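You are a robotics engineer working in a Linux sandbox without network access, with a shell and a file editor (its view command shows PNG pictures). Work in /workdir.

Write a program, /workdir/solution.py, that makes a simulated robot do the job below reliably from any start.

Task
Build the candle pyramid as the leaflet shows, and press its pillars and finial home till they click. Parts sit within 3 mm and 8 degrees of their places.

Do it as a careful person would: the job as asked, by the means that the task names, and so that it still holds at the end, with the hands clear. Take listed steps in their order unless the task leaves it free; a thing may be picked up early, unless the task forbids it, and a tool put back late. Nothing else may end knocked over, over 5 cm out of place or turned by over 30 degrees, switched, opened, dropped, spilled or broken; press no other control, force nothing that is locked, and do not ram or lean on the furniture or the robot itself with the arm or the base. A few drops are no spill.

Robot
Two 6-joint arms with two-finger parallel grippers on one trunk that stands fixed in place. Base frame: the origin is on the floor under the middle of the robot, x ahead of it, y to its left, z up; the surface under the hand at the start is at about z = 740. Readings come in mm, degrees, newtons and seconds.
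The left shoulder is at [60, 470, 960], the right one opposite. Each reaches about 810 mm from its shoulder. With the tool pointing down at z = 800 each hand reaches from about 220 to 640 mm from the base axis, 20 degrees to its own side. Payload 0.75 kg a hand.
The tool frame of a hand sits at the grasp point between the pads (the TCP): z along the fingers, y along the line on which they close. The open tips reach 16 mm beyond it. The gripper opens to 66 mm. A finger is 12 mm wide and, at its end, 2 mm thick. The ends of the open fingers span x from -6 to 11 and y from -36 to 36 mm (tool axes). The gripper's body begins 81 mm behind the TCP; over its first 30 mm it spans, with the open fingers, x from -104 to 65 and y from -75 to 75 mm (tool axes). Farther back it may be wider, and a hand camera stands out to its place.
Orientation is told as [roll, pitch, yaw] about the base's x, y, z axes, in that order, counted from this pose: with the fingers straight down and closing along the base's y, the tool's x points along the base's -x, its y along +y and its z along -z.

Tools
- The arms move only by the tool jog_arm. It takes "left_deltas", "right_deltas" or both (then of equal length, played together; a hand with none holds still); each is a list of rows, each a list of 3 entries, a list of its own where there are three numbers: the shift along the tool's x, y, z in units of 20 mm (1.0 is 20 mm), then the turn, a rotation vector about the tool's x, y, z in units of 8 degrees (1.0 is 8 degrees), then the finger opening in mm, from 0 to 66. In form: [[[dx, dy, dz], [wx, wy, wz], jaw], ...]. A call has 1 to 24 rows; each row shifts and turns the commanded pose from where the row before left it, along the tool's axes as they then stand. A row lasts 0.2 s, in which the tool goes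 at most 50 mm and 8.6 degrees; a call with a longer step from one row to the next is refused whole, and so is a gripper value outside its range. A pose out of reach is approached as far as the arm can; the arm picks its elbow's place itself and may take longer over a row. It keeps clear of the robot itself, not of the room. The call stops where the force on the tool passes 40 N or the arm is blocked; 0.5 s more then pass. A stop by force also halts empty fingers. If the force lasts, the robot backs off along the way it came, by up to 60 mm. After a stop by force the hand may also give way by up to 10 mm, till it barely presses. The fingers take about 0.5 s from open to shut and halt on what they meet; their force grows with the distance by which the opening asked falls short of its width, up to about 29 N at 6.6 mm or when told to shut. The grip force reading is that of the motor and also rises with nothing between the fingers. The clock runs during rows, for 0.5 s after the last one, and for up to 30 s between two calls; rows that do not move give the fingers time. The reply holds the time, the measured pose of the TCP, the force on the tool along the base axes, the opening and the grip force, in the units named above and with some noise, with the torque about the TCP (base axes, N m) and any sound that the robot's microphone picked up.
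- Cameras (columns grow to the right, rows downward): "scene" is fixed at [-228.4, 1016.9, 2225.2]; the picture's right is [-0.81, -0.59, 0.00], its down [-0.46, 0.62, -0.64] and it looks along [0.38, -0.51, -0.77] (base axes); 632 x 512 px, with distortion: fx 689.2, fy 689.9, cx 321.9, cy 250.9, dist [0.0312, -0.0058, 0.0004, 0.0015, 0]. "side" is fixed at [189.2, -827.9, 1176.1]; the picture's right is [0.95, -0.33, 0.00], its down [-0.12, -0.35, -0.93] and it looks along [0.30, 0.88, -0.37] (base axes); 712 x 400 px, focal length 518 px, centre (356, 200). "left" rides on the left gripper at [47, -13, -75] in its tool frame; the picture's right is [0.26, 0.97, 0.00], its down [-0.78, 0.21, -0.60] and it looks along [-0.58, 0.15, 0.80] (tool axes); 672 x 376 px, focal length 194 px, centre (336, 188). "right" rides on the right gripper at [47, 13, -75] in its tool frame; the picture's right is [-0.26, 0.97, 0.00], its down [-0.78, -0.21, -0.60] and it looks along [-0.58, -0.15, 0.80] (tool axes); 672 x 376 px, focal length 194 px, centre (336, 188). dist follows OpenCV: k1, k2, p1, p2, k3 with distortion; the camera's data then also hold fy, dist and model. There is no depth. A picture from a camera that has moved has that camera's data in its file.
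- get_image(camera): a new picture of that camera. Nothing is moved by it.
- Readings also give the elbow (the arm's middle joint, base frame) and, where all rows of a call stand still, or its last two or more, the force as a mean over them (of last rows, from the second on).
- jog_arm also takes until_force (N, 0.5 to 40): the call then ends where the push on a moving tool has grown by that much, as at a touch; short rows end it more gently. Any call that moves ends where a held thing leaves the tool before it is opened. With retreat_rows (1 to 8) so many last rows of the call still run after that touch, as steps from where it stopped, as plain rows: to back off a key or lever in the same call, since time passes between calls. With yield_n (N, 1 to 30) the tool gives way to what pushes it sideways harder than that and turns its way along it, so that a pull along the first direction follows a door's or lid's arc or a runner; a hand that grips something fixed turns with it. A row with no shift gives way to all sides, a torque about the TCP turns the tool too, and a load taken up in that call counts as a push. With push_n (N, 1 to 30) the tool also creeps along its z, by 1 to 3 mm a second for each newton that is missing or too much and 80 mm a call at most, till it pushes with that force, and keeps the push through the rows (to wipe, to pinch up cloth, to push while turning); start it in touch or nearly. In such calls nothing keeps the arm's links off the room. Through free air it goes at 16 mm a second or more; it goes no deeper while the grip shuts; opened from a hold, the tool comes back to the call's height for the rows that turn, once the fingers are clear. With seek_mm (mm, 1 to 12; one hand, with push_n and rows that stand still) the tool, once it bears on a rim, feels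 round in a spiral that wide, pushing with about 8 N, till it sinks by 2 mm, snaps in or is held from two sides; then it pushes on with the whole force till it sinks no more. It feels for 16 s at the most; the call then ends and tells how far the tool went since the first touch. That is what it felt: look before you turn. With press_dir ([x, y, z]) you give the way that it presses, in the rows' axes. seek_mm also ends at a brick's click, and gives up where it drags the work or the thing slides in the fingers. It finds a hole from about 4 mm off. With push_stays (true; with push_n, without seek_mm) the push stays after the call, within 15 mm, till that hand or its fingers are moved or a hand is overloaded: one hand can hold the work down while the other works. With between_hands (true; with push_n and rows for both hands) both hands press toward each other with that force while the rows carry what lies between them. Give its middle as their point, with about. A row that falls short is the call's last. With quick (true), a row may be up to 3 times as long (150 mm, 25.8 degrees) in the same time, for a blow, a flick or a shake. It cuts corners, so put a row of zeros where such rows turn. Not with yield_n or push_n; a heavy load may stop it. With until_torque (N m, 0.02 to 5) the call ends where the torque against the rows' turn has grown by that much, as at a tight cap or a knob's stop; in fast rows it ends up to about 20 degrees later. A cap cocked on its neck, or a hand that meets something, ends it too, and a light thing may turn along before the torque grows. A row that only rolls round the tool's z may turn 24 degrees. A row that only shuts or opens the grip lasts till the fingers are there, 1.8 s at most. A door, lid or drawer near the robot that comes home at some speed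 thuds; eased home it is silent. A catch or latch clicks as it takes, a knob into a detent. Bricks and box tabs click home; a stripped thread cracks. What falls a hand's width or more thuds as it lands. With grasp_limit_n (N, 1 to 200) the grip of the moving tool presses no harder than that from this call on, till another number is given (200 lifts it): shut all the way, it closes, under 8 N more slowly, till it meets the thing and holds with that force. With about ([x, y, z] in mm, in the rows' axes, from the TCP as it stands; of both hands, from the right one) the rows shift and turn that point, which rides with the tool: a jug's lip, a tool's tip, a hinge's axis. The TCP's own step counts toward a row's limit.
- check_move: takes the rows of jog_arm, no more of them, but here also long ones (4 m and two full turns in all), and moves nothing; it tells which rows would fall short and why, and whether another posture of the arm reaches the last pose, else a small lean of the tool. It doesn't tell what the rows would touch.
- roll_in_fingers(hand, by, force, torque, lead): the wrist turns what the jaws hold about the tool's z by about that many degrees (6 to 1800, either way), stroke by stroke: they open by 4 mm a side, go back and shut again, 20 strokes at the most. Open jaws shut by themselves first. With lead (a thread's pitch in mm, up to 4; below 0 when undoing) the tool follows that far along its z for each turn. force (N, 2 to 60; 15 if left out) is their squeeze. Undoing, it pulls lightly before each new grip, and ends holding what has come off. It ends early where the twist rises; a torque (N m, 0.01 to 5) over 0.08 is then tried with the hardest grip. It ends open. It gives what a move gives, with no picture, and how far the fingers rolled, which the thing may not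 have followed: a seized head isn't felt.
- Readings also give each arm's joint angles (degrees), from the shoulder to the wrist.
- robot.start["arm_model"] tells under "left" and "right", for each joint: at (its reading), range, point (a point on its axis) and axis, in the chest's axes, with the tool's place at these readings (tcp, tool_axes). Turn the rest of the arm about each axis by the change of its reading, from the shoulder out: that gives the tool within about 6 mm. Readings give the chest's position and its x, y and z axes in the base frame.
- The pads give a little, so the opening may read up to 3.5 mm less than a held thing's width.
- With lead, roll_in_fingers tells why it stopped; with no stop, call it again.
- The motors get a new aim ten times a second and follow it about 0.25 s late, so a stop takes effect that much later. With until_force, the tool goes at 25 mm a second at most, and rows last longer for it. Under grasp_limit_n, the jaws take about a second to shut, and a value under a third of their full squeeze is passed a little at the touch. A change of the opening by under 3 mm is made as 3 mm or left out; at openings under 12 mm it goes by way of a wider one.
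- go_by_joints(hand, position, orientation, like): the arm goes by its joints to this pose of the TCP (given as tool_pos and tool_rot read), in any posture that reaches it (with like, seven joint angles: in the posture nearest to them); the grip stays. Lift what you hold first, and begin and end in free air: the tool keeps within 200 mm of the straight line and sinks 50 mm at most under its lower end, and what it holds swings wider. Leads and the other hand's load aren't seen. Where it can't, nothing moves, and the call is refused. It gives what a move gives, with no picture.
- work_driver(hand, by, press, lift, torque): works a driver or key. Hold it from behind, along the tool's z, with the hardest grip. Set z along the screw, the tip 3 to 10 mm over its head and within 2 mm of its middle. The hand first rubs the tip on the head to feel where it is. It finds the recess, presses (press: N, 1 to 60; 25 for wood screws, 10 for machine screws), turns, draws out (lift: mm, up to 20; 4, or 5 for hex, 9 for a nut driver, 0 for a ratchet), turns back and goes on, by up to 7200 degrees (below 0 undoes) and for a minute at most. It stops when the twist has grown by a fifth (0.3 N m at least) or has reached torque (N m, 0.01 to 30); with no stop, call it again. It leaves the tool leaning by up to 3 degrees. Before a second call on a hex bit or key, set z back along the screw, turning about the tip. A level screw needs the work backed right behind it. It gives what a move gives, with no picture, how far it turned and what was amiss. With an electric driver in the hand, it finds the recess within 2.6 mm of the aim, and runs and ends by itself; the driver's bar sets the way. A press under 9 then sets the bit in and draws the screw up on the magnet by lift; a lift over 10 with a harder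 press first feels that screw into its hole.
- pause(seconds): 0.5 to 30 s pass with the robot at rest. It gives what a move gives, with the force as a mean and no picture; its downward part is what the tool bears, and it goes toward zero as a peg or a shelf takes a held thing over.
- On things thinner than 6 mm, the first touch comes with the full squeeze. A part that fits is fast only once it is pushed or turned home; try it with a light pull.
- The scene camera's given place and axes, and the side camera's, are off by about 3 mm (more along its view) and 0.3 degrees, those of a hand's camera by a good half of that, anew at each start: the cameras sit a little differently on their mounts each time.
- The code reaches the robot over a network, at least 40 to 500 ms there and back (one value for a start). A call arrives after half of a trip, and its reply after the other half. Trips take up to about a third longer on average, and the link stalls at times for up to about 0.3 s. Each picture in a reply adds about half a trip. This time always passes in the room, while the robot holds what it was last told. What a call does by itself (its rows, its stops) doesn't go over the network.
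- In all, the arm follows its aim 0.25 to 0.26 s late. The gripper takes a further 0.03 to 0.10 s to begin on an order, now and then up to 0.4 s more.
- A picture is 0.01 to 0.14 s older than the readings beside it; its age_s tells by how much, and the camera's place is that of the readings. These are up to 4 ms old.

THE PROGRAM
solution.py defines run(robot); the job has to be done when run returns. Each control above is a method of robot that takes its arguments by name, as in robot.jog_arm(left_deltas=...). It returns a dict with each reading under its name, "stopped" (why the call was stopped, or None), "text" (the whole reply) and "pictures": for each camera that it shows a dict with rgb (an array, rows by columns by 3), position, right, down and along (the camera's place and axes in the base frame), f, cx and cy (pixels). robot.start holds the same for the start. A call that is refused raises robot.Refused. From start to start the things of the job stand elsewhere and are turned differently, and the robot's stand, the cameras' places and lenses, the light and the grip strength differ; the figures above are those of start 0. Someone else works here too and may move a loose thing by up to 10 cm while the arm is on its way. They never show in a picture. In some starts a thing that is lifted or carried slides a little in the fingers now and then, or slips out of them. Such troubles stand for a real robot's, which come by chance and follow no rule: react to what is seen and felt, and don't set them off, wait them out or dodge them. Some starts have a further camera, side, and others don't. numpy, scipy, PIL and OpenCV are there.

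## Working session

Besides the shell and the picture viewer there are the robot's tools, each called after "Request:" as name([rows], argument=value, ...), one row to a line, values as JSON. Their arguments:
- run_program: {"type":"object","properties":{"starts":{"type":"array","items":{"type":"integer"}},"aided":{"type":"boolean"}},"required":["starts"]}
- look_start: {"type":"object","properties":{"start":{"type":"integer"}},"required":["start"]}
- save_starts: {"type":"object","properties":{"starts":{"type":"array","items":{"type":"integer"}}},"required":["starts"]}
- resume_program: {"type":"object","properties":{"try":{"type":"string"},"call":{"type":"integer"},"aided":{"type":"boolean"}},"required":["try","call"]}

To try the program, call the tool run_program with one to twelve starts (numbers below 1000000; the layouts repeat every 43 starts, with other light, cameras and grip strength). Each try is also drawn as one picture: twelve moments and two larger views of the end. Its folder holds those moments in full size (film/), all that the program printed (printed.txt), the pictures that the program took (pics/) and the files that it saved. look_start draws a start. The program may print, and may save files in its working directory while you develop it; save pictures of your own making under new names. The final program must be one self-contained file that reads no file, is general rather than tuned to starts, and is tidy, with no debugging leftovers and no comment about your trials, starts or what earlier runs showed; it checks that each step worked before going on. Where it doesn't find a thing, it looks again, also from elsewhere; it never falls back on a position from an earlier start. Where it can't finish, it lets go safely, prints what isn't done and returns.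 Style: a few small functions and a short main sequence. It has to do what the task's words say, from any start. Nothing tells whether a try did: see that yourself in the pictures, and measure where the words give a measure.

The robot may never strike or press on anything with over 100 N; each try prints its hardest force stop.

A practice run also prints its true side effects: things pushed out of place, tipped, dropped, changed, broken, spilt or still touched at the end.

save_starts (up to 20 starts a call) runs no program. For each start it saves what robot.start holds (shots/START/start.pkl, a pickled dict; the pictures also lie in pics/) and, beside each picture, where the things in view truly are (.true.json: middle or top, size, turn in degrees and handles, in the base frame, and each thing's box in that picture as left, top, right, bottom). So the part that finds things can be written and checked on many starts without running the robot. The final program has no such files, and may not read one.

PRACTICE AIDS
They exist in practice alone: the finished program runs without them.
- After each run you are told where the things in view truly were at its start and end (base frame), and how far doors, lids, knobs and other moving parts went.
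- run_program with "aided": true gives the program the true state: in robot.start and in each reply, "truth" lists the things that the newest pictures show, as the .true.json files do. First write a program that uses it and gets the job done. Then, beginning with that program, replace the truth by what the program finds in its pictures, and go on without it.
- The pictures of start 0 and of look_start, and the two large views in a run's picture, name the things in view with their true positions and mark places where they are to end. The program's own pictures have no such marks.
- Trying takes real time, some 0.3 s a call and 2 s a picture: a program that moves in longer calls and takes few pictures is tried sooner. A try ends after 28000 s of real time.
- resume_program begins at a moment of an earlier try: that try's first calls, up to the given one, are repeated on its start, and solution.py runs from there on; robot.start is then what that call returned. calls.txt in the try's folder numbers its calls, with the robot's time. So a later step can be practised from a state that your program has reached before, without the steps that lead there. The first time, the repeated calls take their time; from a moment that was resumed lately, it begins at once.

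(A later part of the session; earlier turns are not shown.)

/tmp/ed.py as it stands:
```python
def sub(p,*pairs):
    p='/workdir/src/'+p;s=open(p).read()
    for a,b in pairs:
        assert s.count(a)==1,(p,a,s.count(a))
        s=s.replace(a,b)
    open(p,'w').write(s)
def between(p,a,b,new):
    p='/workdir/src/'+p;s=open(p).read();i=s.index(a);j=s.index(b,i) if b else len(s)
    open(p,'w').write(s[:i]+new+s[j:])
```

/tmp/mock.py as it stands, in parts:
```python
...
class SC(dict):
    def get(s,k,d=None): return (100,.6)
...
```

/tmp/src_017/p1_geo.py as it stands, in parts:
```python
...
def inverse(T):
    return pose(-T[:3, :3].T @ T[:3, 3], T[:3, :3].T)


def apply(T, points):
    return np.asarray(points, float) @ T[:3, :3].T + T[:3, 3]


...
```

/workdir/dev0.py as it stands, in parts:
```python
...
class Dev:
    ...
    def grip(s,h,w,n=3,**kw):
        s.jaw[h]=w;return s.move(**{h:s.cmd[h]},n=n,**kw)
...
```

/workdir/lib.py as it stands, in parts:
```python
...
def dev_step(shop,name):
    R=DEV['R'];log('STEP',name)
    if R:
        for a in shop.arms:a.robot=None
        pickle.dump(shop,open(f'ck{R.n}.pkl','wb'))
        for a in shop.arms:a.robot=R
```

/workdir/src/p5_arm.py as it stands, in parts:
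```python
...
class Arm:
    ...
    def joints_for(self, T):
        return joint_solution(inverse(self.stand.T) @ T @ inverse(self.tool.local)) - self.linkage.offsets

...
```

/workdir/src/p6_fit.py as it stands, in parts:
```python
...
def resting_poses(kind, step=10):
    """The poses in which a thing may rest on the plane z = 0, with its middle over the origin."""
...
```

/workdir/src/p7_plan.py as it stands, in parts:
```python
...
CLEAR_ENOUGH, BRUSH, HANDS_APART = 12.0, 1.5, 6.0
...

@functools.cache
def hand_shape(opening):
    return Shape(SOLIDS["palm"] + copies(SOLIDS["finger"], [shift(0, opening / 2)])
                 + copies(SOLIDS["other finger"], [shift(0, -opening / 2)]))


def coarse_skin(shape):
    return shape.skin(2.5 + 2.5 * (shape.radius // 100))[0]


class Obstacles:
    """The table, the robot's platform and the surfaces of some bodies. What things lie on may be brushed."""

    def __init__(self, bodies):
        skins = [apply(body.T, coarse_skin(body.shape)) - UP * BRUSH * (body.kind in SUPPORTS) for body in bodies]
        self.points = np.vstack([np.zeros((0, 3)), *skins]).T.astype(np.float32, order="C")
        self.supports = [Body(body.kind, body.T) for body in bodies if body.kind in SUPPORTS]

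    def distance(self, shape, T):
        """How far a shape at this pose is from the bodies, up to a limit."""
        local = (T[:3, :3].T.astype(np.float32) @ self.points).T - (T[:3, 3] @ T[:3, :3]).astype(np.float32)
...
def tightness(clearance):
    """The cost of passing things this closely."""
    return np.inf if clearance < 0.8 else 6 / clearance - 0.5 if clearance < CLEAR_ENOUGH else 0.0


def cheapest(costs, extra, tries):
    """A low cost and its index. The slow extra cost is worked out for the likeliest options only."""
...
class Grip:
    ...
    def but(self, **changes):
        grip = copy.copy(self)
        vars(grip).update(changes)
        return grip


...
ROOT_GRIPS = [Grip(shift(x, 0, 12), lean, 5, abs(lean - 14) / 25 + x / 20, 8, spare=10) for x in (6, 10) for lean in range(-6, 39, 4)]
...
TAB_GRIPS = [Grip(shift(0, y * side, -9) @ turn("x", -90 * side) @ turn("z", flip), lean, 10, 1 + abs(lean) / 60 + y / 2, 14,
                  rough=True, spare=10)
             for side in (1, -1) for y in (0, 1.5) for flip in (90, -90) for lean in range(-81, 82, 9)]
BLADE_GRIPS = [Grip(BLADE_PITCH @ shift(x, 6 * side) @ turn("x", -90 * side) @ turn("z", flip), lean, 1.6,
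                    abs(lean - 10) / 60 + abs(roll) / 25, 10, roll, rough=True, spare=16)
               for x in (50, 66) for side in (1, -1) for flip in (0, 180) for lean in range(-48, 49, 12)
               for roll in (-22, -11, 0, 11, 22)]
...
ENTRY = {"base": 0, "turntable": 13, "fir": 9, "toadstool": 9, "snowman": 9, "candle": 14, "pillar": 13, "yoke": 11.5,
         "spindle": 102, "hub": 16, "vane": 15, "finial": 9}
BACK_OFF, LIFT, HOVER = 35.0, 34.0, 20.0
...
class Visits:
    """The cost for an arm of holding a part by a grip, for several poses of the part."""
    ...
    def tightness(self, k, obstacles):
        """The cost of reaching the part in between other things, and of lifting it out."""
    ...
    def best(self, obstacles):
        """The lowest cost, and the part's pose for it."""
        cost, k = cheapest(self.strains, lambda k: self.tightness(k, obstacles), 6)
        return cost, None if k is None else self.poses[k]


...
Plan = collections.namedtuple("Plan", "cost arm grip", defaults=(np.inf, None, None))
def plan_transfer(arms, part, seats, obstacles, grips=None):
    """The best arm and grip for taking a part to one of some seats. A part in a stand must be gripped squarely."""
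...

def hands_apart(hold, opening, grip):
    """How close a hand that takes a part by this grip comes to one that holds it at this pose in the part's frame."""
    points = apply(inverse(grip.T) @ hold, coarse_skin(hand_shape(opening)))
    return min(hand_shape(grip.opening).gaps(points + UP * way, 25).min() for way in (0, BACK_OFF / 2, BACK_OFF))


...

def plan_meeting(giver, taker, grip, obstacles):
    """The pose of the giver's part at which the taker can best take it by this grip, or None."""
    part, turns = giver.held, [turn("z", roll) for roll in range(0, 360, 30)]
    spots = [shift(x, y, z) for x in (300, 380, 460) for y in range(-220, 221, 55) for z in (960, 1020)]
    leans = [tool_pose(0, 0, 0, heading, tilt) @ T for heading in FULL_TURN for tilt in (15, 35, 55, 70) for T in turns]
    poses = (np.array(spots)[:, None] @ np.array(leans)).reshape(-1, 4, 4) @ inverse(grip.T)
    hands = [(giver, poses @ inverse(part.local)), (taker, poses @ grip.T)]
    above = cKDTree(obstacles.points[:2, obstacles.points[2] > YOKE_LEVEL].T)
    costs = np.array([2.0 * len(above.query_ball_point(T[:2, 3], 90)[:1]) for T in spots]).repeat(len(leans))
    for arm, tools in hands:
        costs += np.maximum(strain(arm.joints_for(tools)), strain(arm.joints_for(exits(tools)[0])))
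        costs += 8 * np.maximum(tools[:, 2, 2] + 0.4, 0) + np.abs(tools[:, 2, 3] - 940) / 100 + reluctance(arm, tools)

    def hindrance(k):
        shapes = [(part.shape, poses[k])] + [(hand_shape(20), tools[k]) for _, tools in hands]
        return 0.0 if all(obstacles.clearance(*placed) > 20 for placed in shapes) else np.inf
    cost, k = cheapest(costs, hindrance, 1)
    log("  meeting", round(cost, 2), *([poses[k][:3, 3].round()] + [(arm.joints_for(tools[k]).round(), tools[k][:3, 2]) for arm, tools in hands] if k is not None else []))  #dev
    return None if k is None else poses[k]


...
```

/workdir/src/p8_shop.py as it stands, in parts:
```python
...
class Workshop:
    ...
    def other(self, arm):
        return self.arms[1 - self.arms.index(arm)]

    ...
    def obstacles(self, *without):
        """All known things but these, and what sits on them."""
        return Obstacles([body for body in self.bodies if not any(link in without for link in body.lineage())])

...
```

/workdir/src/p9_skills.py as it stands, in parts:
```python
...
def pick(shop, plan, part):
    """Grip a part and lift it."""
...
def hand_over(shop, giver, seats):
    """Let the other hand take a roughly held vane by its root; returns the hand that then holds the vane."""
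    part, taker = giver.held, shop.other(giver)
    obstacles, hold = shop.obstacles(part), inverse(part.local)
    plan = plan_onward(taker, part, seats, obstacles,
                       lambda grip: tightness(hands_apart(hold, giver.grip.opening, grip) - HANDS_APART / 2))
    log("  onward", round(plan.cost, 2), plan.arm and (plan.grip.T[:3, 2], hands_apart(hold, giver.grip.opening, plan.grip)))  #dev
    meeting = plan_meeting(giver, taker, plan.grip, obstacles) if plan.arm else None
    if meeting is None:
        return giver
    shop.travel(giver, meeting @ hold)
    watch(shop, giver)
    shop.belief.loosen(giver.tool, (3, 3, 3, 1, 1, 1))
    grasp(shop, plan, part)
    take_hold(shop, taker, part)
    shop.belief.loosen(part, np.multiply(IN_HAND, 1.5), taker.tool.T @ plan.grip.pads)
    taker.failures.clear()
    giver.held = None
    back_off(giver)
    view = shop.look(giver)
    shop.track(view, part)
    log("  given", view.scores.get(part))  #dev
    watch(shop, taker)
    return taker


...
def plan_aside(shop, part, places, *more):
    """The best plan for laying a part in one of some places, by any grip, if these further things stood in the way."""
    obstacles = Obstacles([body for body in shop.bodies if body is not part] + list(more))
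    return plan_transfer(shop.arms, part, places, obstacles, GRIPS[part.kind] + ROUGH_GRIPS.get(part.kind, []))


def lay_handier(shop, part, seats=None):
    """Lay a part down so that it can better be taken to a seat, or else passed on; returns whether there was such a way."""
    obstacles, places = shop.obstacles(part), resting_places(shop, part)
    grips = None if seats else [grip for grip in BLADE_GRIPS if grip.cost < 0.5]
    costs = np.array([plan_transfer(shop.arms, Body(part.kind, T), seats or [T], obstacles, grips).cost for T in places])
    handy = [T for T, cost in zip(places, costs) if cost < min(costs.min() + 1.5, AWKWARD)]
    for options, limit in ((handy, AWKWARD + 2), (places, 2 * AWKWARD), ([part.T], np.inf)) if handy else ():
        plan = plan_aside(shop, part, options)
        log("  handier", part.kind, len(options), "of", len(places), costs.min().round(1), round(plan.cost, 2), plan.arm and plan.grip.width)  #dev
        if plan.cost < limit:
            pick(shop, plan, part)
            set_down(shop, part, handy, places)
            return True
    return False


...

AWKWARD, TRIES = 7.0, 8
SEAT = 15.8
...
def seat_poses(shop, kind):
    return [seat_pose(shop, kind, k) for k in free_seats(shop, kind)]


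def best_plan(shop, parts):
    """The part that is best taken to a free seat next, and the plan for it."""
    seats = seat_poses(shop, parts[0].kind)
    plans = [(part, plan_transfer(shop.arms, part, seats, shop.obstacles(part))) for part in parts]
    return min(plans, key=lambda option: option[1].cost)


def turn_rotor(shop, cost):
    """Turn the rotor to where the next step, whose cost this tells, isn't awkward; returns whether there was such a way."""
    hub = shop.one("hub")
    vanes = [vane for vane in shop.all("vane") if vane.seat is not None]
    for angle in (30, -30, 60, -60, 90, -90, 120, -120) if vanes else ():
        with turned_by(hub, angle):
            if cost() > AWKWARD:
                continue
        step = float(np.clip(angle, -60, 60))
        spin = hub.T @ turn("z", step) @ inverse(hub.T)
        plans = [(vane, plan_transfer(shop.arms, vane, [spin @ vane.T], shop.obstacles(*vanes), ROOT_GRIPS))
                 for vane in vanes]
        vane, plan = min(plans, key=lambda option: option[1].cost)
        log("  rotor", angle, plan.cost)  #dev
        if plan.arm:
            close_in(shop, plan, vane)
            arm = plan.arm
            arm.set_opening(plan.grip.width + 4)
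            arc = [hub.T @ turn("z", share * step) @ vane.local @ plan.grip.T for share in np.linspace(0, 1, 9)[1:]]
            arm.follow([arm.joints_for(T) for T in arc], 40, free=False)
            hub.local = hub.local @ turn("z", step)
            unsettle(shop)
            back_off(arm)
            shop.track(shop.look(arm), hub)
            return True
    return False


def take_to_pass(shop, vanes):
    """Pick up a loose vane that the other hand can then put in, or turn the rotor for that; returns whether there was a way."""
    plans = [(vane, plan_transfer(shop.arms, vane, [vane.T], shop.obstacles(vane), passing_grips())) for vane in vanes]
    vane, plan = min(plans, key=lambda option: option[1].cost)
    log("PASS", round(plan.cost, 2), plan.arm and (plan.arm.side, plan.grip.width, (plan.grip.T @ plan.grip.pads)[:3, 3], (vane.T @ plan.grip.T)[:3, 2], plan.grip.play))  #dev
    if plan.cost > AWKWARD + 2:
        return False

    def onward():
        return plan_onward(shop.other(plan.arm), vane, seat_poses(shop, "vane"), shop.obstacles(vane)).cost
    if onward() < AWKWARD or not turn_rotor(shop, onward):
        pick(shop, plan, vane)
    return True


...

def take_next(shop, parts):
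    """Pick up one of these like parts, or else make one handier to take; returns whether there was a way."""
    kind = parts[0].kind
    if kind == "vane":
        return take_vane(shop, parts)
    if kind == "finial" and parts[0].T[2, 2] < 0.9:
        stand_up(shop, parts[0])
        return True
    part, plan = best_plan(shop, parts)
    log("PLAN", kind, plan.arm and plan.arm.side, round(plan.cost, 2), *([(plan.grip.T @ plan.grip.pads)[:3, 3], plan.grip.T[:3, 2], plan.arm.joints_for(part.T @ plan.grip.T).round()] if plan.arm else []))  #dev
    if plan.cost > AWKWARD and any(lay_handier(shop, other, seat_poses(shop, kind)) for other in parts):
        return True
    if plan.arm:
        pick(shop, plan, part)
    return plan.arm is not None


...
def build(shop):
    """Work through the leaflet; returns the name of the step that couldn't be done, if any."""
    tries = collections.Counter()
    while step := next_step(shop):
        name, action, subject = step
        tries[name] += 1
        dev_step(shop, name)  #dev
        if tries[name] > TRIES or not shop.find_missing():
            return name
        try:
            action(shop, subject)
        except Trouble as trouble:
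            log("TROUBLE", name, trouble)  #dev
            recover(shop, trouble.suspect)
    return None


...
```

```bash
cd /tmp; export OMP_NUM_THREADS=1 OPENBLAS_NUM_THREADS=1; cat > e1.py <<'E'
from ed import *
between('p7_plan.py','@functools.cache\ndef passing_grips','def plan_meeting','''@functools.cache
def passing_grips():
    """The rough grips on a vane that leave its root free for the other hand; the freer, the cheaper."""
    grips = TAB_GRIPS + BLADE_GRIPS
    shares = [np.mean([hands_apart(grip, other) > HANDS_APART for other in ROOT_GRIPS[::5]]) for grip in grips]
    return [grip.but(cost=grip.cost + 3 * (1 - share)) for grip, share in zip(grips, shares) if share]


def plan_onward(arm, hold, part, seats, obstacles):
    """The best grip for an arm to take a vane from the other hand's hold and bring it to one of some seats."""
    visits = [Visits(arm, grip, part, np.array(seats), ENTRY["vane"] + HOVER) for grip in ROOT_GRIPS]

    def extra(k):
        hindrance = tightness(hands_apart(hold, ROOT_GRIPS[k]) - HANDS_APART / 2)
        return visits[k].best(obstacles)[0] - visits[k].strains.min() + hindrance
    cost, k = cheapest([v.grip.cost + v.strains.min() for v in visits], extra, 8)
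    return Plan() if k is None else Plan(cost, arm, ROOT_GRIPS[k])


''')
sub('p7_plan.py',('''def hands_apart(hold, opening, grip):
    """How close a hand that takes a part by this grip comes to one that holds it at this pose in the part's frame."""
    points = apply(inverse(grip.T) @ hold, coarse_skin(hand_shape(opening)))''','''def hands_apart(hold, grip):
    """How close a hand that takes a part by a grip comes to one that has this hold on it."""
    points = apply(inverse(grip.T) @ hold.held, coarse_skin(hand_shape(hold.opening)))'''))
sub('p9_skills.py',('''    plan = plan_onward(taker, part, seats, obstacles,
                       lambda grip: tightness(hands_apart(hold, giver.grip.opening, grip) - HANDS_APART / 2))
''','''    plan = plan_onward(taker, giver.grip.but(held=hold), part, seats, obstacles)
'''),("hands_apart(hold, giver.grip.opening, plan.grip)))  #dev","hands_apart(giver.grip.but(held=hold), plan.grip)))  #dev"),
("[grip for grip in BLADE_GRIPS if grip.cost < 0.5]","[grip for grip in passing_grips() if grip.cost < 0.5]"),
("(30, -30, 60, -60, 90, -90, 120, -120) if vanes","(30, -30, 60, -60, 90, -90, 120, -120, 150, -150, 180) if vanes"),
('''        tries[name] += 1
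        dev_step(shop, name)  #dev
''','''        tries[name] += 0.5
        dev_step(shop, name)  #dev
'''),('''            log("TROUBLE", name, trouble)  #dev
''','''            log("TROUBLE", name, trouble)  #dev
            tries[name] += 0.5
'''))
between('p9_skills.py','def take_to_pass','def take_next','''def plan_passing(shop, vanes):
    """The loose vane that is best picked up for the other hand to put in, and the plan for that."""
    plans = [(vane, plan_transfer(shop.arms, vane, [vane.T], shop.obstacles(vane), passing_grips()))
             for vane in vanes if not vane.parent]
    return min(plans, key=lambda option: option[1].cost, default=(None, Plan()))


def take_vane(shop, vanes):
    """Pick up one of these vanes, or else make that easier; returns whether there was a way.

    Vanes that have to change hands go first, while there is a choice of slots for the other hand.
    """
    passed, passing = plan_passing(shop, vanes)
    log("PASS", round(passing.cost, 2), passing.arm and (passing.arm.side, passing.grip.width, (passing.grip.T @ passing.grip.pads)[:3, 3], (passed.T @ passing.grip.T)[:3, 2], passing.grip.play))  #dev

    def onward():
        if passing.cost > AWKWARD + 2:
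            return np.inf
        return plan_onward(shop.other(passing.arm), passing.grip, passed, seat_poses(shop, "vane"), shop.obstacles(passed)).cost
    if passing.cost < DEV.get("handy", HANDY) and onward() < AWKWARD:
        pick(shop, passing, passed)
        return True
    vane, plan = best_plan(shop, vanes)
    log("PLAN vane", plan.arm and plan.arm.side, round(plan.cost, 2), *([(plan.grip.T @ plan.grip.pads)[:3, 3], plan.grip.T[:3, 2], plan.arm.joints_for(vane.T @ plan.grip.T).round()] if plan.arm else []))  #dev
    if plan.cost > AWKWARD:
        if onward() < AWKWARD:
            vane, plan = passed, passing
        elif turn_rotor(shop, onward) or turn_rotor(shop, lambda: best_plan(shop, vanes)[1].cost):
            return True
    if plan.cost < AWKWARD + 3:
        pick(shop, plan, vane)
        return True
    return any(lay_handier(shop, vane) for vane in sorted(vanes, key=lambda vane: plan_aside(shop, vane, [vane.T]).cost))


''')
sub('p9_skills.py',("AWKWARD, TRIES = 7.0, 8","HANDY, AWKWARD, TRIES = 4.5, 7.0, 8"),('DEV.get("handy", HANDY)','HANDY'))
E
python3 e1.py; sed -i 's/lib.G\["TRIES"\]=4/lib.G["TRIES"]=5/' t19.py
(python3 t19.py "[1,2,22,35,33,19,18]" "TROUBLE,rotor,handier,stand up,PASS,aside,onward,PLAN vane" > m1.txt 2>&1 &  python3 t19.py "[3,4,5,6,7,9,10,11,12]" "TROUBLE,rotor,handier,stand up,PASS,aside,onward,PLAN vane" > m2.txt 2>&1; wait); cut -c1-170 m1.txt
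```

```text
18.1 PASS 13.22 ('left', 10, array([-0.,  0., -9.]), array([ 0.31, -0.6 , -0.73]), 3)
19.2 PLAN vane left 3.12 [10.  0. 12.] [ 0.44 -0.   -0.9 ] [ -2.  50.  68. -33.  66.  99.]
19.9 PASS 13.22 ('left', 10, array([-0.,  0., -9.]), array([ 0.31, -0.6 , -0.73]), 3)
20.5 PLAN vane left 4.52 [10.  0. 12.] [-0.1  -0.   -0.99] [-19.  29. 105.   4.  50.  63.]
21.4 PASS 13.22 ('left', 10, array([-0.,  0., -9.]), array([ 0.31, -0.6 , -0.73]), 3)
21.9 PLAN vane left 4.83 [10.  0. 12.] [-0.1  -0.   -0.99] [-17.  36.  93.   4.  56.  66.]
22.7 PASS 13.22 ('left', 10, array([-0.,  0., -9.]), array([ 0.31, -0.6 , -0.73]), 3)
23.1 PLAN vane None inf
24.5   rotor 60 3.768750660558279
25.1 PASS 13.22 ('left', 10, array([-0.,  0., -9.]), array([ 0.31, -0.6 , -0.73]), 3)
25.4 PLAN vane left 4.84 [10.  0. 12.] [-0.1  -0.   -0.99] [-15.  43.  79.   3.  63.  69.]
26.2 PASS 13.22 ('left', 10, array([-0.,  0., -9.]), array([ 0.31, -0.6 , -0.73]), 3)
26.4 PLAN vane None inf
36.2   handier vane 19 of 24 0.5 2.04 1.6
37.0 PASS 0.66 ('left', 1.6, array([66.  , -4.65,  7.21]), array([ 0.18, -0.61, -0.77]), 3)
37.2   onward 3.92 (array([ 0.24,  0.  , -0.97]), 25.0)
37.9 PASS inf None
38.0 PLAN vane None inf
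44.4   handier vane 18 of 24 0.5 inf None
46.8   handier vane 24 of 24 0.5 inf None
48.3   handier vane 1 of 24 0.5 2.98 5
49.0 PASS 4.88 ('left', 1.6, array([66.  ,  4.65, 14.79]), array([-0.19, -0.64, -0.74]), 3)
49.0 PLAN vane None inf
51.0   rotor -120 3.068127499467704
51.5 PASS 4.88 ('left', 1.6, array([66.  ,  4.65, 14.79]), array([-0.19, -0.64, -0.74]), 3)
51.6 PLAN vane None inf
53.4   rotor -60 3.3028599837110315
53.8 PASS 4.88 ('left', 1.6, array([66.  ,  4.65, 14.79]), array([-0.19, -0.64, -0.74]), 3)
53.9 PLAN vane left 4.58 [10.  0. 12.] [-0.1  -0.   -0.99] [ 1. 45. 79. -3. 79.  0.]
55.1   stand up 9.07 ('left', array([-0., -0., 31.]), array([-0.78, -0.47, -0.41]))
72.6   handier finial 3 of 27 0.5 9.07 15.6
74.3   handier finial 27 of 27 0.5 1.51 15.6
75.8   stand up 2.2 ('left', array([-0., -0., 31.]), array([-0.72, -0.19, -0.67]))
== 1 None cpu 77 sim 777 calls 370 [413.93 -23.95]
15.3 PASS inf None
17.9 PLAN vane left 2.18 [ 6.  0. 12.] [ 0.17 -0.   -0.98] [  4.  45.  74. -14.  59. 100.]
18.6 PASS inf None
20.4 PLAN vane left 2.46 [ 6.  0. 12.] [ 0.1  -0.   -0.99] [  3.  37.  90. -10.  51.  97.]
21.2 PASS inf None
22.4 PLAN vane left 2.63 [ 6.  0. 12.] [ 0.1  -0.   -0.99] [  3.  30. 103. -11.  45.  99.]
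23.4 PASS inf None
24.0 PLAN vane left 3.05 [10.  0. 12.] [ 0.03 -0.   -1.  ] [  0.  24. 115.  -5.  39.  93.]
24.8 PASS inf None
25.0 PLAN vane left 3.15 [10.  0. 12.] [ 0.03 -0.   -1.  ] [ -0.  18. 126.  -6.  33.  93.]
25.8 PASS inf None
25.9 PLAN vane None inf
32.6   handier vane 16 of 24 0.6 inf None
34.9   handier vane 24 of 24 0.6 inf None
36.7   handier vane 1 of 24 0.6 8.9 10
37.5 PASS 5.81 ('left', 10, array([-0. , -1.5, -9. ]), array([-0.71, -0.  , -0.71]), 3)
37.6 PLAN vane None inf
38.8   rotor 30 2.676651063659315
39.4 PASS 5.81 ('left', 10, array([-0. , -1.5, -9. ]), array([-0.71, -0.  , -0.71]), 3)
39.5 PLAN vane left 6.45 [10. -0. 12.] [ 0.17  0.   -0.98] [-35.  32. 145. 129.  51. 102.]
42.3   stand up 3.57 ('left', array([ 0.,  0., 31.]), array([-0.91,  0.01, -0.41]))
== 2 None cpu 48 sim 687 calls 326 [401.94  53.94]
14.6 PASS 4.5 ('left', 1.6, array([66.  , -4.65,  7.21]), array([ 0.32, -0.42, -0.85]), 3)
14.7   onward 2.53 (array([ 0.62,  0.  , -0.79]), 25.0)
16.1 PASS inf None
16.8 PLAN vane left 3.25 [10. -0. 12.] [ 0.44  0.   -0.9 ] [  4.  41.  87. -34.  59. 111.]
17.8 PASS inf None
18.1 PLAN vane left 5.19 [ 9.5  0.8 13.8] [ 0.    0.71 -0.71] [-4. 55. 56.  2. 71.  2.]
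18.6 PASS inf None
18.9 PLAN vane left 5.54 [10. -0. 12.] [-0.1   0.   -0.99] [-12.  27. 110.   5.  45.  71.]
19.5 PASS inf None
19.6 PLAN vane None inf
20.1   rotor -30 3.6392882901119243
20.2 PASS inf None
20.4 PLAN vane left 5.11 [10. -0. 12.] [-0.1   0.   -0.99] [-11.  33.  98.   5.  51.  74.]
20.7 PASS inf None
20.8 PLAN vane None inf
26.0   handier vane 18 of 24 0.6 inf None
28.3   handier vane 24 of 24 0.6 inf None
29.7   handier vane 1 of 24 0.6 5.48 29
30.4 PASS inf None
30.5 PLAN vane None inf
31.3   rotor 120 3.739209356079675
31.9 PASS inf None
32.0 PLAN vane None inf
32.5   rotor 60 6.270711753507543
33.2 PASS inf None
33.3 PLAN vane left 5.0 [10. -0. 12.] [-0.1   0.   -0.99] [-19.  54.  62.  -6.  92.  73.]
34.9   stand up 3.61 ('left', array([ 0., -0., 31.]), array([-0.91, -0.03, -0.41]))
== 22 None cpu 38 sim 741 calls 351 [467.89  24.1 ]
12.8 PASS inf None
14.7 PLAN vane left 2.18 [ 6.  0. 12.] [ 0.1  -0.   -0.99] [  6.  38.  89.  -6.  53. 101.]
17.0 PASS inf None
18.1 PLAN vane left 2.39 [ 6.  0. 12.] [ 0.17 -0.   -0.98] [  9.  31. 102. -12.  48. 108.]
20.6 PASS inf None
21.3 PLAN vane left 4.79 [ 9.5  0.8 13.8] [ 0.    0.63 -0.78] [-16.  25. 122.  -3.  52.  -4.]
22.9 PASS inf None
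23.4 PLAN vane left 5.57 [10.  0. 12.] [ 0.24 -0.   -0.97] [ 24.  28. 133. -46.  52.  74.]
24.6 PASS inf None
24.8 PLAN vane left 7.87 [10.  0. 12.] [-0.1  -0.   -0.99] [ -8.  32. 114.  43.  53. 125.]
28.2 PASS inf None
28.4 PLAN vane None inf
35.2   handier vane 14 of 24 0.6 11.98 10
38.5   handier vane 24 of 24 0.6 11.98 10
39.3 PASS 1.08 ('left', 1.6, array([66.  , -4.65,  7.21]), array([-0.19,  0.61, -0.77]), 3)
39.4 PLAN vane None inf
45.1   handier vane 14 of 24 0.6 0.99 1.6
46.2 PASS 0.71 ('left', 1.6, array([66.  , -4.65,  7.21]), array([-0.3 , -0.56, -0.77]), 3)
46.2 PLAN vane None inf
51.7   handier vane 14 of 24 0.6 0.69 1.6
52.3 PASS 0.69 ('left', 1.6, array([66.  , -4.65,  7.21]), array([-0.3 , -0.56, -0.77]), 3)
52.4 PLAN vane None inf
58.2   handier vane 14 of 24 0.6 0.68 1.6
58.7 PASS 0.69 ('left', 1.6, array([66.  , -4.65,  7.21]), array([-0.3 , -0.56, -0.77]), 3)
58.7 PLAN vane None inf
64.5   handier vane 14 of 24 0.6 0.68 1.6
65.0 PASS 0.69 ('left', 1.6, array([66.  , -4.65,  7.21]), array([-0.3 , -0.56, -0.77]), 3)
65.1 PLAN vane None inf
70.9   handier vane 14 of 24 0.6 0.68 1.6
71.4 PASS 0.69 ('left', 1.6, array([66.  , -4.65,  7.21]), array([-0.3 , -0.56, -0.77]), 3)
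71.4 PLAN vane None inf
77.0   handier vane 14 of 24 0.6 0.68 1.6
77.4 PASS 0.68 ('left', 1.6, array([66.  , -4.65,  7.21]), array([-0.3 , -0.56, -0.77]), 3)
77.5 PLAN vane None inf
83.5   handier vane 14 of 24 0.6 0.68 1.6
83.9 PASS 0.68 ('left', 1.6, array([66.  , -4.65,  7.21]), array([-0.3 , -0.56, -0.77]), 3)
84.0 PLAN vane None inf
89.8   handier vane 14 of 24 0.6 0.68 1.6
90.1 PASS 0.68 ('left', 1.6, array([66.  , -4.65,  7.21]), array([-0.3 , -0.56, -0.77]), 3)
90.1 PLAN vane None inf
95.5   handier vane 14 of 24 0.6 0.68 1.6
== 35 vane 6 cpu 96 sim 737 calls 367 [354.02  78.  ]
10.7 PASS 18.35 ('left', 10, array([-0. , -1.5, -9. ]), array([ 0.12, -0.24, -0.96]), 3)
12.1 PLAN vane left 2.27 [ 6.  0. 12.] [ 0.24 -0.   -0.97] [ -2.  48.  69. -22.  64.  94.]
12.7 PASS 18.35 ('left', 10, array([-0. , -1.5, -9. ]), array([ 0.12, -0.24, -0.96]), 3)
13.4 PLAN vane left 2.73 [ 6.  0. 12.] [-0.1  -0.   -0.99] [-15.  21. 120.   2.  41.  67.]
14.1 PASS 18.35 ('left', 10, array([-0. , -1.5, -9. ]), array([ 0.12, -0.24, -0.96]), 3)
14.6 PLAN vane left 2.93 [ 6.  0. 12.] [-0.1  -0.   -0.99] [-13.  27. 109.   2.  46.  70.]
15.4 PASS 18.35 ('left', 10, array([-0. , -1.5, -9. ]), array([ 0.12, -0.24, -0.96]), 3)
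15.8 PLAN vane left 4.7 [10.  0. 12.] [ 0.17 -0.   -0.98] [ -4.  40.  85. -19.  56.  91.]
16.7 PASS 4.43 ('left', 1.6, array([66.  , -4.65,  7.21]), array([ 0.5 ,  0.3 , -0.81]), 3)
16.8 PLAN vane left 4.99 [10.  0. 12.] [ 0.17 -0.   -0.98] [ -5.  33.  99. -20.  49.  93.]
17.7 PASS 4.43 ('left', 1.6, array([66.  , -4.65,  7.21]), array([ 0.5 ,  0.3 , -0.81]), 3)
17.7 PLAN vane None inf
18.2   rotor 90 3.0779507763966487
18.5 PASS 4.43 ('left', 1.6, array([66.  , -4.65,  7.21]), array([ 0.5 ,  0.3 , -0.81]), 3)
18.6 PLAN vane None inf
19.0   rotor 30 3.748228971755885
19.5 PASS 4.43 ('left', 1.6, array([66.  , -4.65,  7.21]), array([ 0.5 ,  0.3 , -0.81]), 3)
19.6   onward 4.12 (array([-0.1 ,  0.  , -0.99]), 25.0)
21.5   stand up 3.53 ('left', array([ 0.,  0., 31.]), array([-0.62, -0.17, -0.77]))
== 33 None cpu 24 sim 719 calls 335 [407.93  23.95]
9.7 PASS inf None
10.4 PLAN vane left 3.35 [10.  0. 12.] [ 0.56  0.   -0.83] [ -2.  55.  61. -40.  64. 100.]
10.8 PASS inf None
11.2 PLAN vane left 5.66 [ 9.5  0.8 13.8] [ 0.    0.71 -0.71] [-34.  60.  55.  -3.  32.  16.]
11.4 PASS inf None
11.8 PLAN vane None inf
12.5   rotor -30 3.5333261268973306
12.6 PASS inf None
12.9 PLAN vane left 3.86 [10.  0. 12.] [ 0.62  0.   -0.79] [ -1.  47.  80. -49.  57. 110.]
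13.2 PASS inf None
13.5 PLAN vane None inf
23.4   handier vane 13 of 24 0.5 inf None
25.1   handier vane 24 of 24 0.5 inf None
26.4   handier vane 1 of 24 0.5 1.66 5
26.9 PASS 3.5 ('left', 1.6, array([66.  ,  4.65, 14.79]), array([-0.11, -0.77, -0.62]), 3)
27.3 PLAN vane None inf
37.2   handier vane 16 of 24 0.5 inf None
39.1   handier vane 24 of 24 0.5 inf None
40.2   handier vane 1 of 24 0.5 0.5 1.6
40.6 PASS 2.66 ('left', 1.6, array([66.  ,  4.65, 14.79]), array([-0.21, -0.  , -0.98]), 3)
41.0 PLAN vane None inf
52.0   handier vane 16 of 24 0.5 inf None
54.2   handier vane 24 of 24 0.5 inf None
55.5   handier vane 1 of 24 0.5 0.13 1.6
55.8 PASS 2.66 ('left', 1.6, array([66.  ,  4.65, 14.79]), array([-0.21,  0.  , -0.98]), 3)
56.4 PLAN vane None inf
66.5   handier vane 16 of 24 0.5 inf None
68.6   handier vane 24 of 24 0.5 inf None
70.3   handier vane 1 of 24 0.5 0.13 1.6
70.7 PASS 2.66 ('left', 1.6, array([66.  ,  4.65, 14.79]), array([-0.21,  0.  , -0.98]), 3)
71.3 PLAN vane None inf
85.0   handier vane 16 of 24 0.5 inf None
86.4   handier vane 24 of 24 0.5 inf None
87.4   handier vane 1 of 24 0.5 0.13 1.6
87.7 PASS 2.66 ('left', 1.6, array([66.  ,  4.65, 14.79]), array([-0.21,  0.  , -0.98]), 3)
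88.1 PLAN vane None inf
97.5   handier vane 16 of 24 0.5 inf None
98.9   handier vane 24 of 24 0.5 inf None
100.0   handier vane 1 of 24 0.5 0.13 1.6
100.4 PASS 2.66 ('left', 1.6, array([66.  ,  4.65, 14.79]), array([-0.21,  0.  , -0.98]), 3)
100.8 PLAN vane None inf
111.0   handier vane 16 of 24 0.5 inf None
112.4   handier vane 24 of 24 0.5 inf None
113.6   handier vane 1 of 24 0.5 0.13 1.6
113.9 PASS 2.66 ('left', 1.6, array([66.  ,  4.65, 14.79]), array([-0.21,  0.  , -0.98]), 3)
114.3 PLAN vane None inf
126.0   handier vane 16 of 24 0.5 inf None
127.5   handier vane 24 of 24 0.5 inf None
128.7   handier vane 1 of 24 0.5 0.13 1.6
129.0 PASS 2.66 ('left', 1.6, array([66.  ,  4.65, 14.79]), array([-0.21,  0.  , -0.98]), 3)
129.4 PLAN vane None inf
140.5   handier vane 16 of 24 0.5 inf None
142.8   handier vane 24 of 24 0.5 inf None
144.7   handier vane 1 of 24 0.5 0.13 1.6
145.2 PASS 2.66 ('left', 1.6, array([66.  ,  4.65, 14.79]), array([-0.21,  0.  , -0.98]), 3)
145.7 PLAN vane None inf
159.9   handier vane 16 of 24 0.5 inf None
162.2   handier vane 24 of 24 0.5 inf None
163.9   handier vane 1 of 24 0.5 0.13 1.6
== 19 vane 4 cpu 164 sim 678 calls 343 [407.97 -41.97]
12.4 PASS 7.58 ('left', 1.6, array([50.  , -4.65,  7.21]), array([ 0.41,  0.58, -0.7 ]), 3)
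13.0 PLAN vane left 2.98 [ 6. -0. 12.] [ 0.37 -0.   -0.93] [ -4.  48.  72. -26.  60. 101.]
13.8 PASS 7.58 ('left', 1.6, array([50.  , -4.65,  7.21]), array([ 0.41,  0.58, -0.7 ]), 3)
14.1 PLAN vane left 3.28 [ 6. -0. 12.] [-0.1   0.   -0.99] [-21.  28. 107.   7.  47.  67.]
14.8 PASS 7.58 ('left', 1.6, array([50.  , -4.65,  7.21]), array([ 0.41,  0.58, -0.7 ]), 3)
15.1 PLAN vane left 4.38 [10. -0. 12.] [-0.1   0.   -0.99] [-19.  35.  95.   7.  53.  69.]
15.8 PASS 7.58 ('left', 1.6, array([50.  , -4.65,  7.21]), array([ 0.41,  0.58, -0.7 ]), 3)
16.0 PLAN vane left 6.9 [ 9.5  0.8 13.8] [-0.    0.54 -0.84] [-11.  62.  42.  -8.  67.  -2.]
16.6 PASS 7.58 ('left', 1.6, array([50.  , -4.65,  7.21]), array([ 0.41,  0.58, -0.7 ]), 3)
16.6 PLAN vane None inf
19.1   onward 4.3 (array([ 0.24,  0.  , -0.97]), 25.0)
20.0 PASS inf None
20.0 PLAN vane None inf
20.5   rotor -30 3.504188602840026
20.5 PASS inf None
20.6 PLAN vane left 4.28 [10. -0. 12.] [-0.1   0.   -0.99] [-17.  42.  81.   6.  60.  72.]
21.2   stand up inf None
31.6   handier finial 3 of 27 0.5 inf None
32.5   handier finial 27 of 27 0.5 2.21 14.6
33.5   stand up 7.99 ('left', array([-0., -0., 31.]), array([-0.88,  0.24, -0.41]))
44.1   handier finial 6 of 27 0.6 0.99 14.6
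45.1   stand up 2.15 ('left', array([-0., -0., 31.]), array([-0.74, -0.  , -0.67]))
== 18 None cpu 46 sim 743 calls 349 [407.91 -11.86]
```

```bash
cd /tmp; export OMP_NUM_THREADS=1 OPENBLAS_NUM_THREADS=1; grep "==" m2.txt; grep -n "RESTS" -A12 /workdir/src/p6_fit.py | head -60; cat > t66.py <<'E'
from mock import *
for T in resting_poses('vane',360): print(T[2,:3],T[2,3])
import time;t0=time.time()
for nm,GG in (('TAB',TAB_GRIPS),('BLADE',BLADE_GRIPS)):
    sh=[np.mean([hands_apart(g,o)>HANDS_APART for o in ROOT_GRIPS[::5]]) for g in GG]
    print(nm,collections.Counter(sh),time.time()-t0)
for g in TAB_GRIPS[:19]+TAB_GRIPS[19:38:2]+TAB_GRIPS[76:95:2]: print((g.T@g.pads)[:3,3],g.T[:3,2],g.T[:3,0],[round(hands_apart(g,o)) for o in ROOT_GRIPS[::3]])
E
python3 t66.py
```

```text
== 3 None cpu 35 sim 652 calls 314 [359.99  29.98]
== 4 vane 6 cpu 99 sim 709 calls 361 [360.01  83.99]
== 5 None cpu 51 sim 682 calls 326 [408.08  24.07]
== 6 None cpu 46 sim 769 calls 362 [413.91 -17.89]
== 7 None cpu 73 sim 782 calls 366 [360.01  59.99]
== 9 None cpu 76 sim 800 calls 380 [408.02  24.  ]
== 10 vane 6 cpu 82 sim 732 calls 363 [414.06  71.98]
== 11 vane 6 cpu 64 sim 742 calls 372 [408.03  48.  ]
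== 12 None cpu 23 sim 704 calls 332 [353.98  29.97]
104:RESTS = {
105-    "base": [UP], "left board": [UP], "right board": [UP], "leaflet": [UP],
106-    "turntable": [UP, (0.38, 0, 0.92)], "hub": [UP, (0.25, 0, 0.97)], "yoke": [UP],
107-    "fir": [UP, (1, 0, -0.14)], "toadstool": [UP, (1, 0, 0.21)], "snowman": [UP, (1, 0, -0.1)],
108-    "finial": [UP, (1, 0, 0)], "candle": [UP, (1, 0, 0)], "pillar": [(1, 0, 0)], "spindle": [(1, 0, 0.09)],
109-    "vane": [(0.16, 0.99, 0), (0, 0.83, -0.55), (0.16, -0.99, 0.02), (0, -0.9, 0.4), (-0.12, -0.68, 0.72)],
110-}
111-PERIODS = {"base": 180, "turntable": 120, "hub": 60}
112-TWINS = {"vane": shift(0, 0, 21) @ turn("x", 180), "finial": shift(0, 0, 44) @ turn("x", 180),
113-         "candle": shift(0, 0, 67) @ turn("x", 180), "pillar": shift(0, 0, 127) @ turn("x", 180)}
114-GOOD_FIT = 0.45
115-SQUARED = ("left board", "right board", "leaflet")
116-
--
132:    for up in RESTS[kind]:
133-        T = pose(np.zeros(3), Rotation.align_vectors([UP], [up])[0].as_matrix())
134-        T = shift(*-apply(T, shape.middle)[:2], -apply(T, shape.vertices)[:, 2].min()) @ T
135-        upright = np.array_equal(up, UP)
136-        yaws = range(-15, 16, 3) if kind in SQUARED else [0] if upright and kind != "yoke" else range(0, 360, step)
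137-        poses += [turn("z", yaw) @ T for yaw in yaws]
138-    return poses
139-
140-
141-class Sweep:
142-    """For a grid of points over the table: how clearly the views show each colour there, unexplained."""
143-
144-    def __init__(self, views, bodies, area=SEARCH_AREA, levels=9):
[ 0.16  0.99 -0.  ] 3.5938377224767764
[ 0.    0.83 -0.55] 12.925894482552417
[ 0.16 -0.99  0.02] 3.5242673270942126
[ 0.   -0.91  0.41] 7.56432893024546
[-0.12 -0.68  0.72] 12.241414735507007
TAB Counter({0.0: 76, 1.0: 64, 0.8: 8, 0.2: 4}) 0.8144769668579102
BLADE Counter({1.0: 170, 0.0: 105, 0.4: 35, 0.6: 25, 0.2: 20, 0.8: 5}) 2.5966992378234863
[ 0.  0. -9.] [-0.   -0.16  0.99] [-0.    0.99  0.16] [12, 13, 13, 12, 12, 13, 12, 10]
[ 0.  0. -9.] [-0.   -0.31  0.95] [-0.    0.95  0.31] [11, 12, 13, 12, 12, 12, 11, 10]
[ 0.  0. -9.] [-0.   -0.45  0.89] [-0.    0.89  0.45] [10, 12, 12, 11, 11, 11, 11, 9]
[ 0.  0. -9.] [-0.   -0.59  0.81] [-0.    0.81  0.59] [9, 11, 11, 11, 10, 10, 10, 9]
[ 0.  0. -9.] [-0.   -0.71  0.71] [-0.    0.71  0.71] [9, 10, 10, 10, 9, 9, 9, 8]
[ 0.  0. -9.] [-0.   -0.81  0.59] [-0.    0.59  0.81] [8, 9, 10, 10, 8, 9, 9, 8]
[ 0.  0. -9.] [-0.   -0.89  0.45] [-0.    0.45  0.89] [7, 9, 9, 9, 8, 8, 8, 7]
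[ 0.  0. -9.] [-0.   -0.95  0.31] [-0.    0.31  0.95] [7, 8, 9, 8, 7, 8, 8, 6]
[ 0.  0. -9.] [-0.   -0.99  0.16] [-0.    0.16  0.99] [6, 7, 8, 7, 6, 7, 6, 5]
[ 0.  0. -9.] [ 0. -1. -0.] [-0. -0.  1.] [5, 6, 6, 6, 5, 5, 5, 4]
[ 0.  0. -9.] [ 0.   -0.99 -0.16] [-0.   -0.16  0.99] [3, 4, 5, 5, 4, 4, 3, 3]
[ 0.  0. -9.] [ 0.   -0.95 -0.31] [-0.   -0.31  0.95] [2, 2, 1, 0, 2, 2, 0, -2]
[ 0.  0. -9.] [ 0.   -0.89 -0.45] [-0.   -0.45  0.89] [-7, -7, -11, -11, -7, -7, -11, -13]
[ 0.  0. -9.] [ 0.   -0.81 -0.59] [-0.   -0.59  0.81] [-19, -18, -19, -19, -19, -18, -19, -19]
[ 0.  0. -9.] [ 0.   -0.71 -0.71] [-0.   -0.71  0.71] [-19, -20, -19, -19, -19, -20, -19, -19]
[ 0.  0. -9.] [ 0.   -0.59 -0.81] [-0.   -0.81  0.59] [-22, -20, -19, -19, -22, -23, -19, -19]
[ 0.  0. -9.] [ 0.   -0.45 -0.89] [-0.   -0.89  0.45] [-22, -20, -20, -19, -23, -23, -20, -20]
[ 0.  0. -9.] [ 0.   -0.31 -0.95] [-0.   -0.95  0.31] [-32, -32, -34, -25, -32, -32, -34, -28]
[ 0.  0. -9.] [ 0.   -0.16 -0.99] [-0.   -0.99  0.16] [-42, -42, -42, -25, -42, -42, -42, -28]
[ 0.  0. -9.] [-0.   -0.16 -0.99] [-0.    0.99 -0.16] [-41, -41, -42, -25, -42, -41, -42, -27]
[ 0.  0. -9.] [-0.   -0.45 -0.89] [-0.    0.89 -0.45] [-35, -34, -33, -21, -34, -34, -36, -21]
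[ 0.  0. -9.] [-0.   -0.71 -0.71] [-0.    0.71 -0.71] [-38, -38, -33, -19, -38, -38, -36, -19]
[ 0.  0. -9.] [-0.   -0.89 -0.45] [-0.    0.45 -0.89] [-19, -19, -19, -14, -19, -19, -19, -15]
[ 0.  0. -9.] [-0.   -0.99 -0.16] [-0.    0.16 -0.99] [3, 4, 5, 5, 4, 4, 4, 3]
[ 0.  0. -9.] [ 0.   -0.99  0.16] [-0.   -0.16 -0.99] [7, 7, 8, 7, 7, 7, 7, 5]
[ 0.  0. -9.] [ 0.   -0.89  0.45] [-0.   -0.45 -0.89] [9, 10, 10, 9, 10, 9, 9, 7]
[ 0.  0. -9.] [ 0.   -0.71  0.71] [-0.   -0.71 -0.71] [10, 11, 11, 10, 10, 10, 9, 8]
[ 0.  0. -9.] [ 0.   -0.45  0.89] [-0.   -0.89 -0.45] [11, 12, 12, 11, 12, 12, 11, 9]
[ 0.  0. -9.] [ 0.   -0.16  0.99] [-0.   -0.99 -0.16] [13, 13, 13, 12, 13, 13, 12, 10]
[ 0.  0. -9.] [-0.    0.16 -0.99] [-0.   -0.99 -0.16] [-41, -41, -42, -25, -42, -42, -42, -28]
[ 0.  0. -9.] [-0.    0.45 -0.89] [-0.   -0.89 -0.45] [-35, -34, -33, -21, -34, -34, -36, -21]
[ 0.  0. -9.] [-0.    0.71 -0.71] [-0.   -0.71 -0.71] [-38, -37, -32, -18, -38, -37, -36, -19]
[ 0.  0. -9.] [-0.    0.89 -0.45] [-0.   -0.45 -0.89] [-19, -19, -19, -14, -19, -19, -18, -14]
[ 0.  0. -9.] [-0.    0.99 -0.16] [-0.   -0.16 -0.99] [3, 4, 5, 5, 4, 4, 4, 3]
[ 0.  0. -9.] [0.   0.99 0.16] [-0.    0.16 -0.99] [7, 7, 8, 7, 7, 7, 7, 5]
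[ 0.  0. -9.] [0.   0.89 0.45] [-0.    0.45 -0.89] [9, 10, 10, 10, 9, 10, 9, 8]
[ 0.  0. -9.] [0.   0.71 0.71] [-0.    0.71 -0.71] [10, 11, 12, 11, 10, 11, 10, 9]
[ 0.  0. -9.] [0.   0.45 0.89] [-0.    0.89 -0.45] [11, 12, 13, 12, 11, 12, 11, 10]
[ 0.  0. -9.] [0.   0.16 0.99] [-0.    0.99 -0.16] [12, 14, 14, 13, 13, 13, 13, 11]
```

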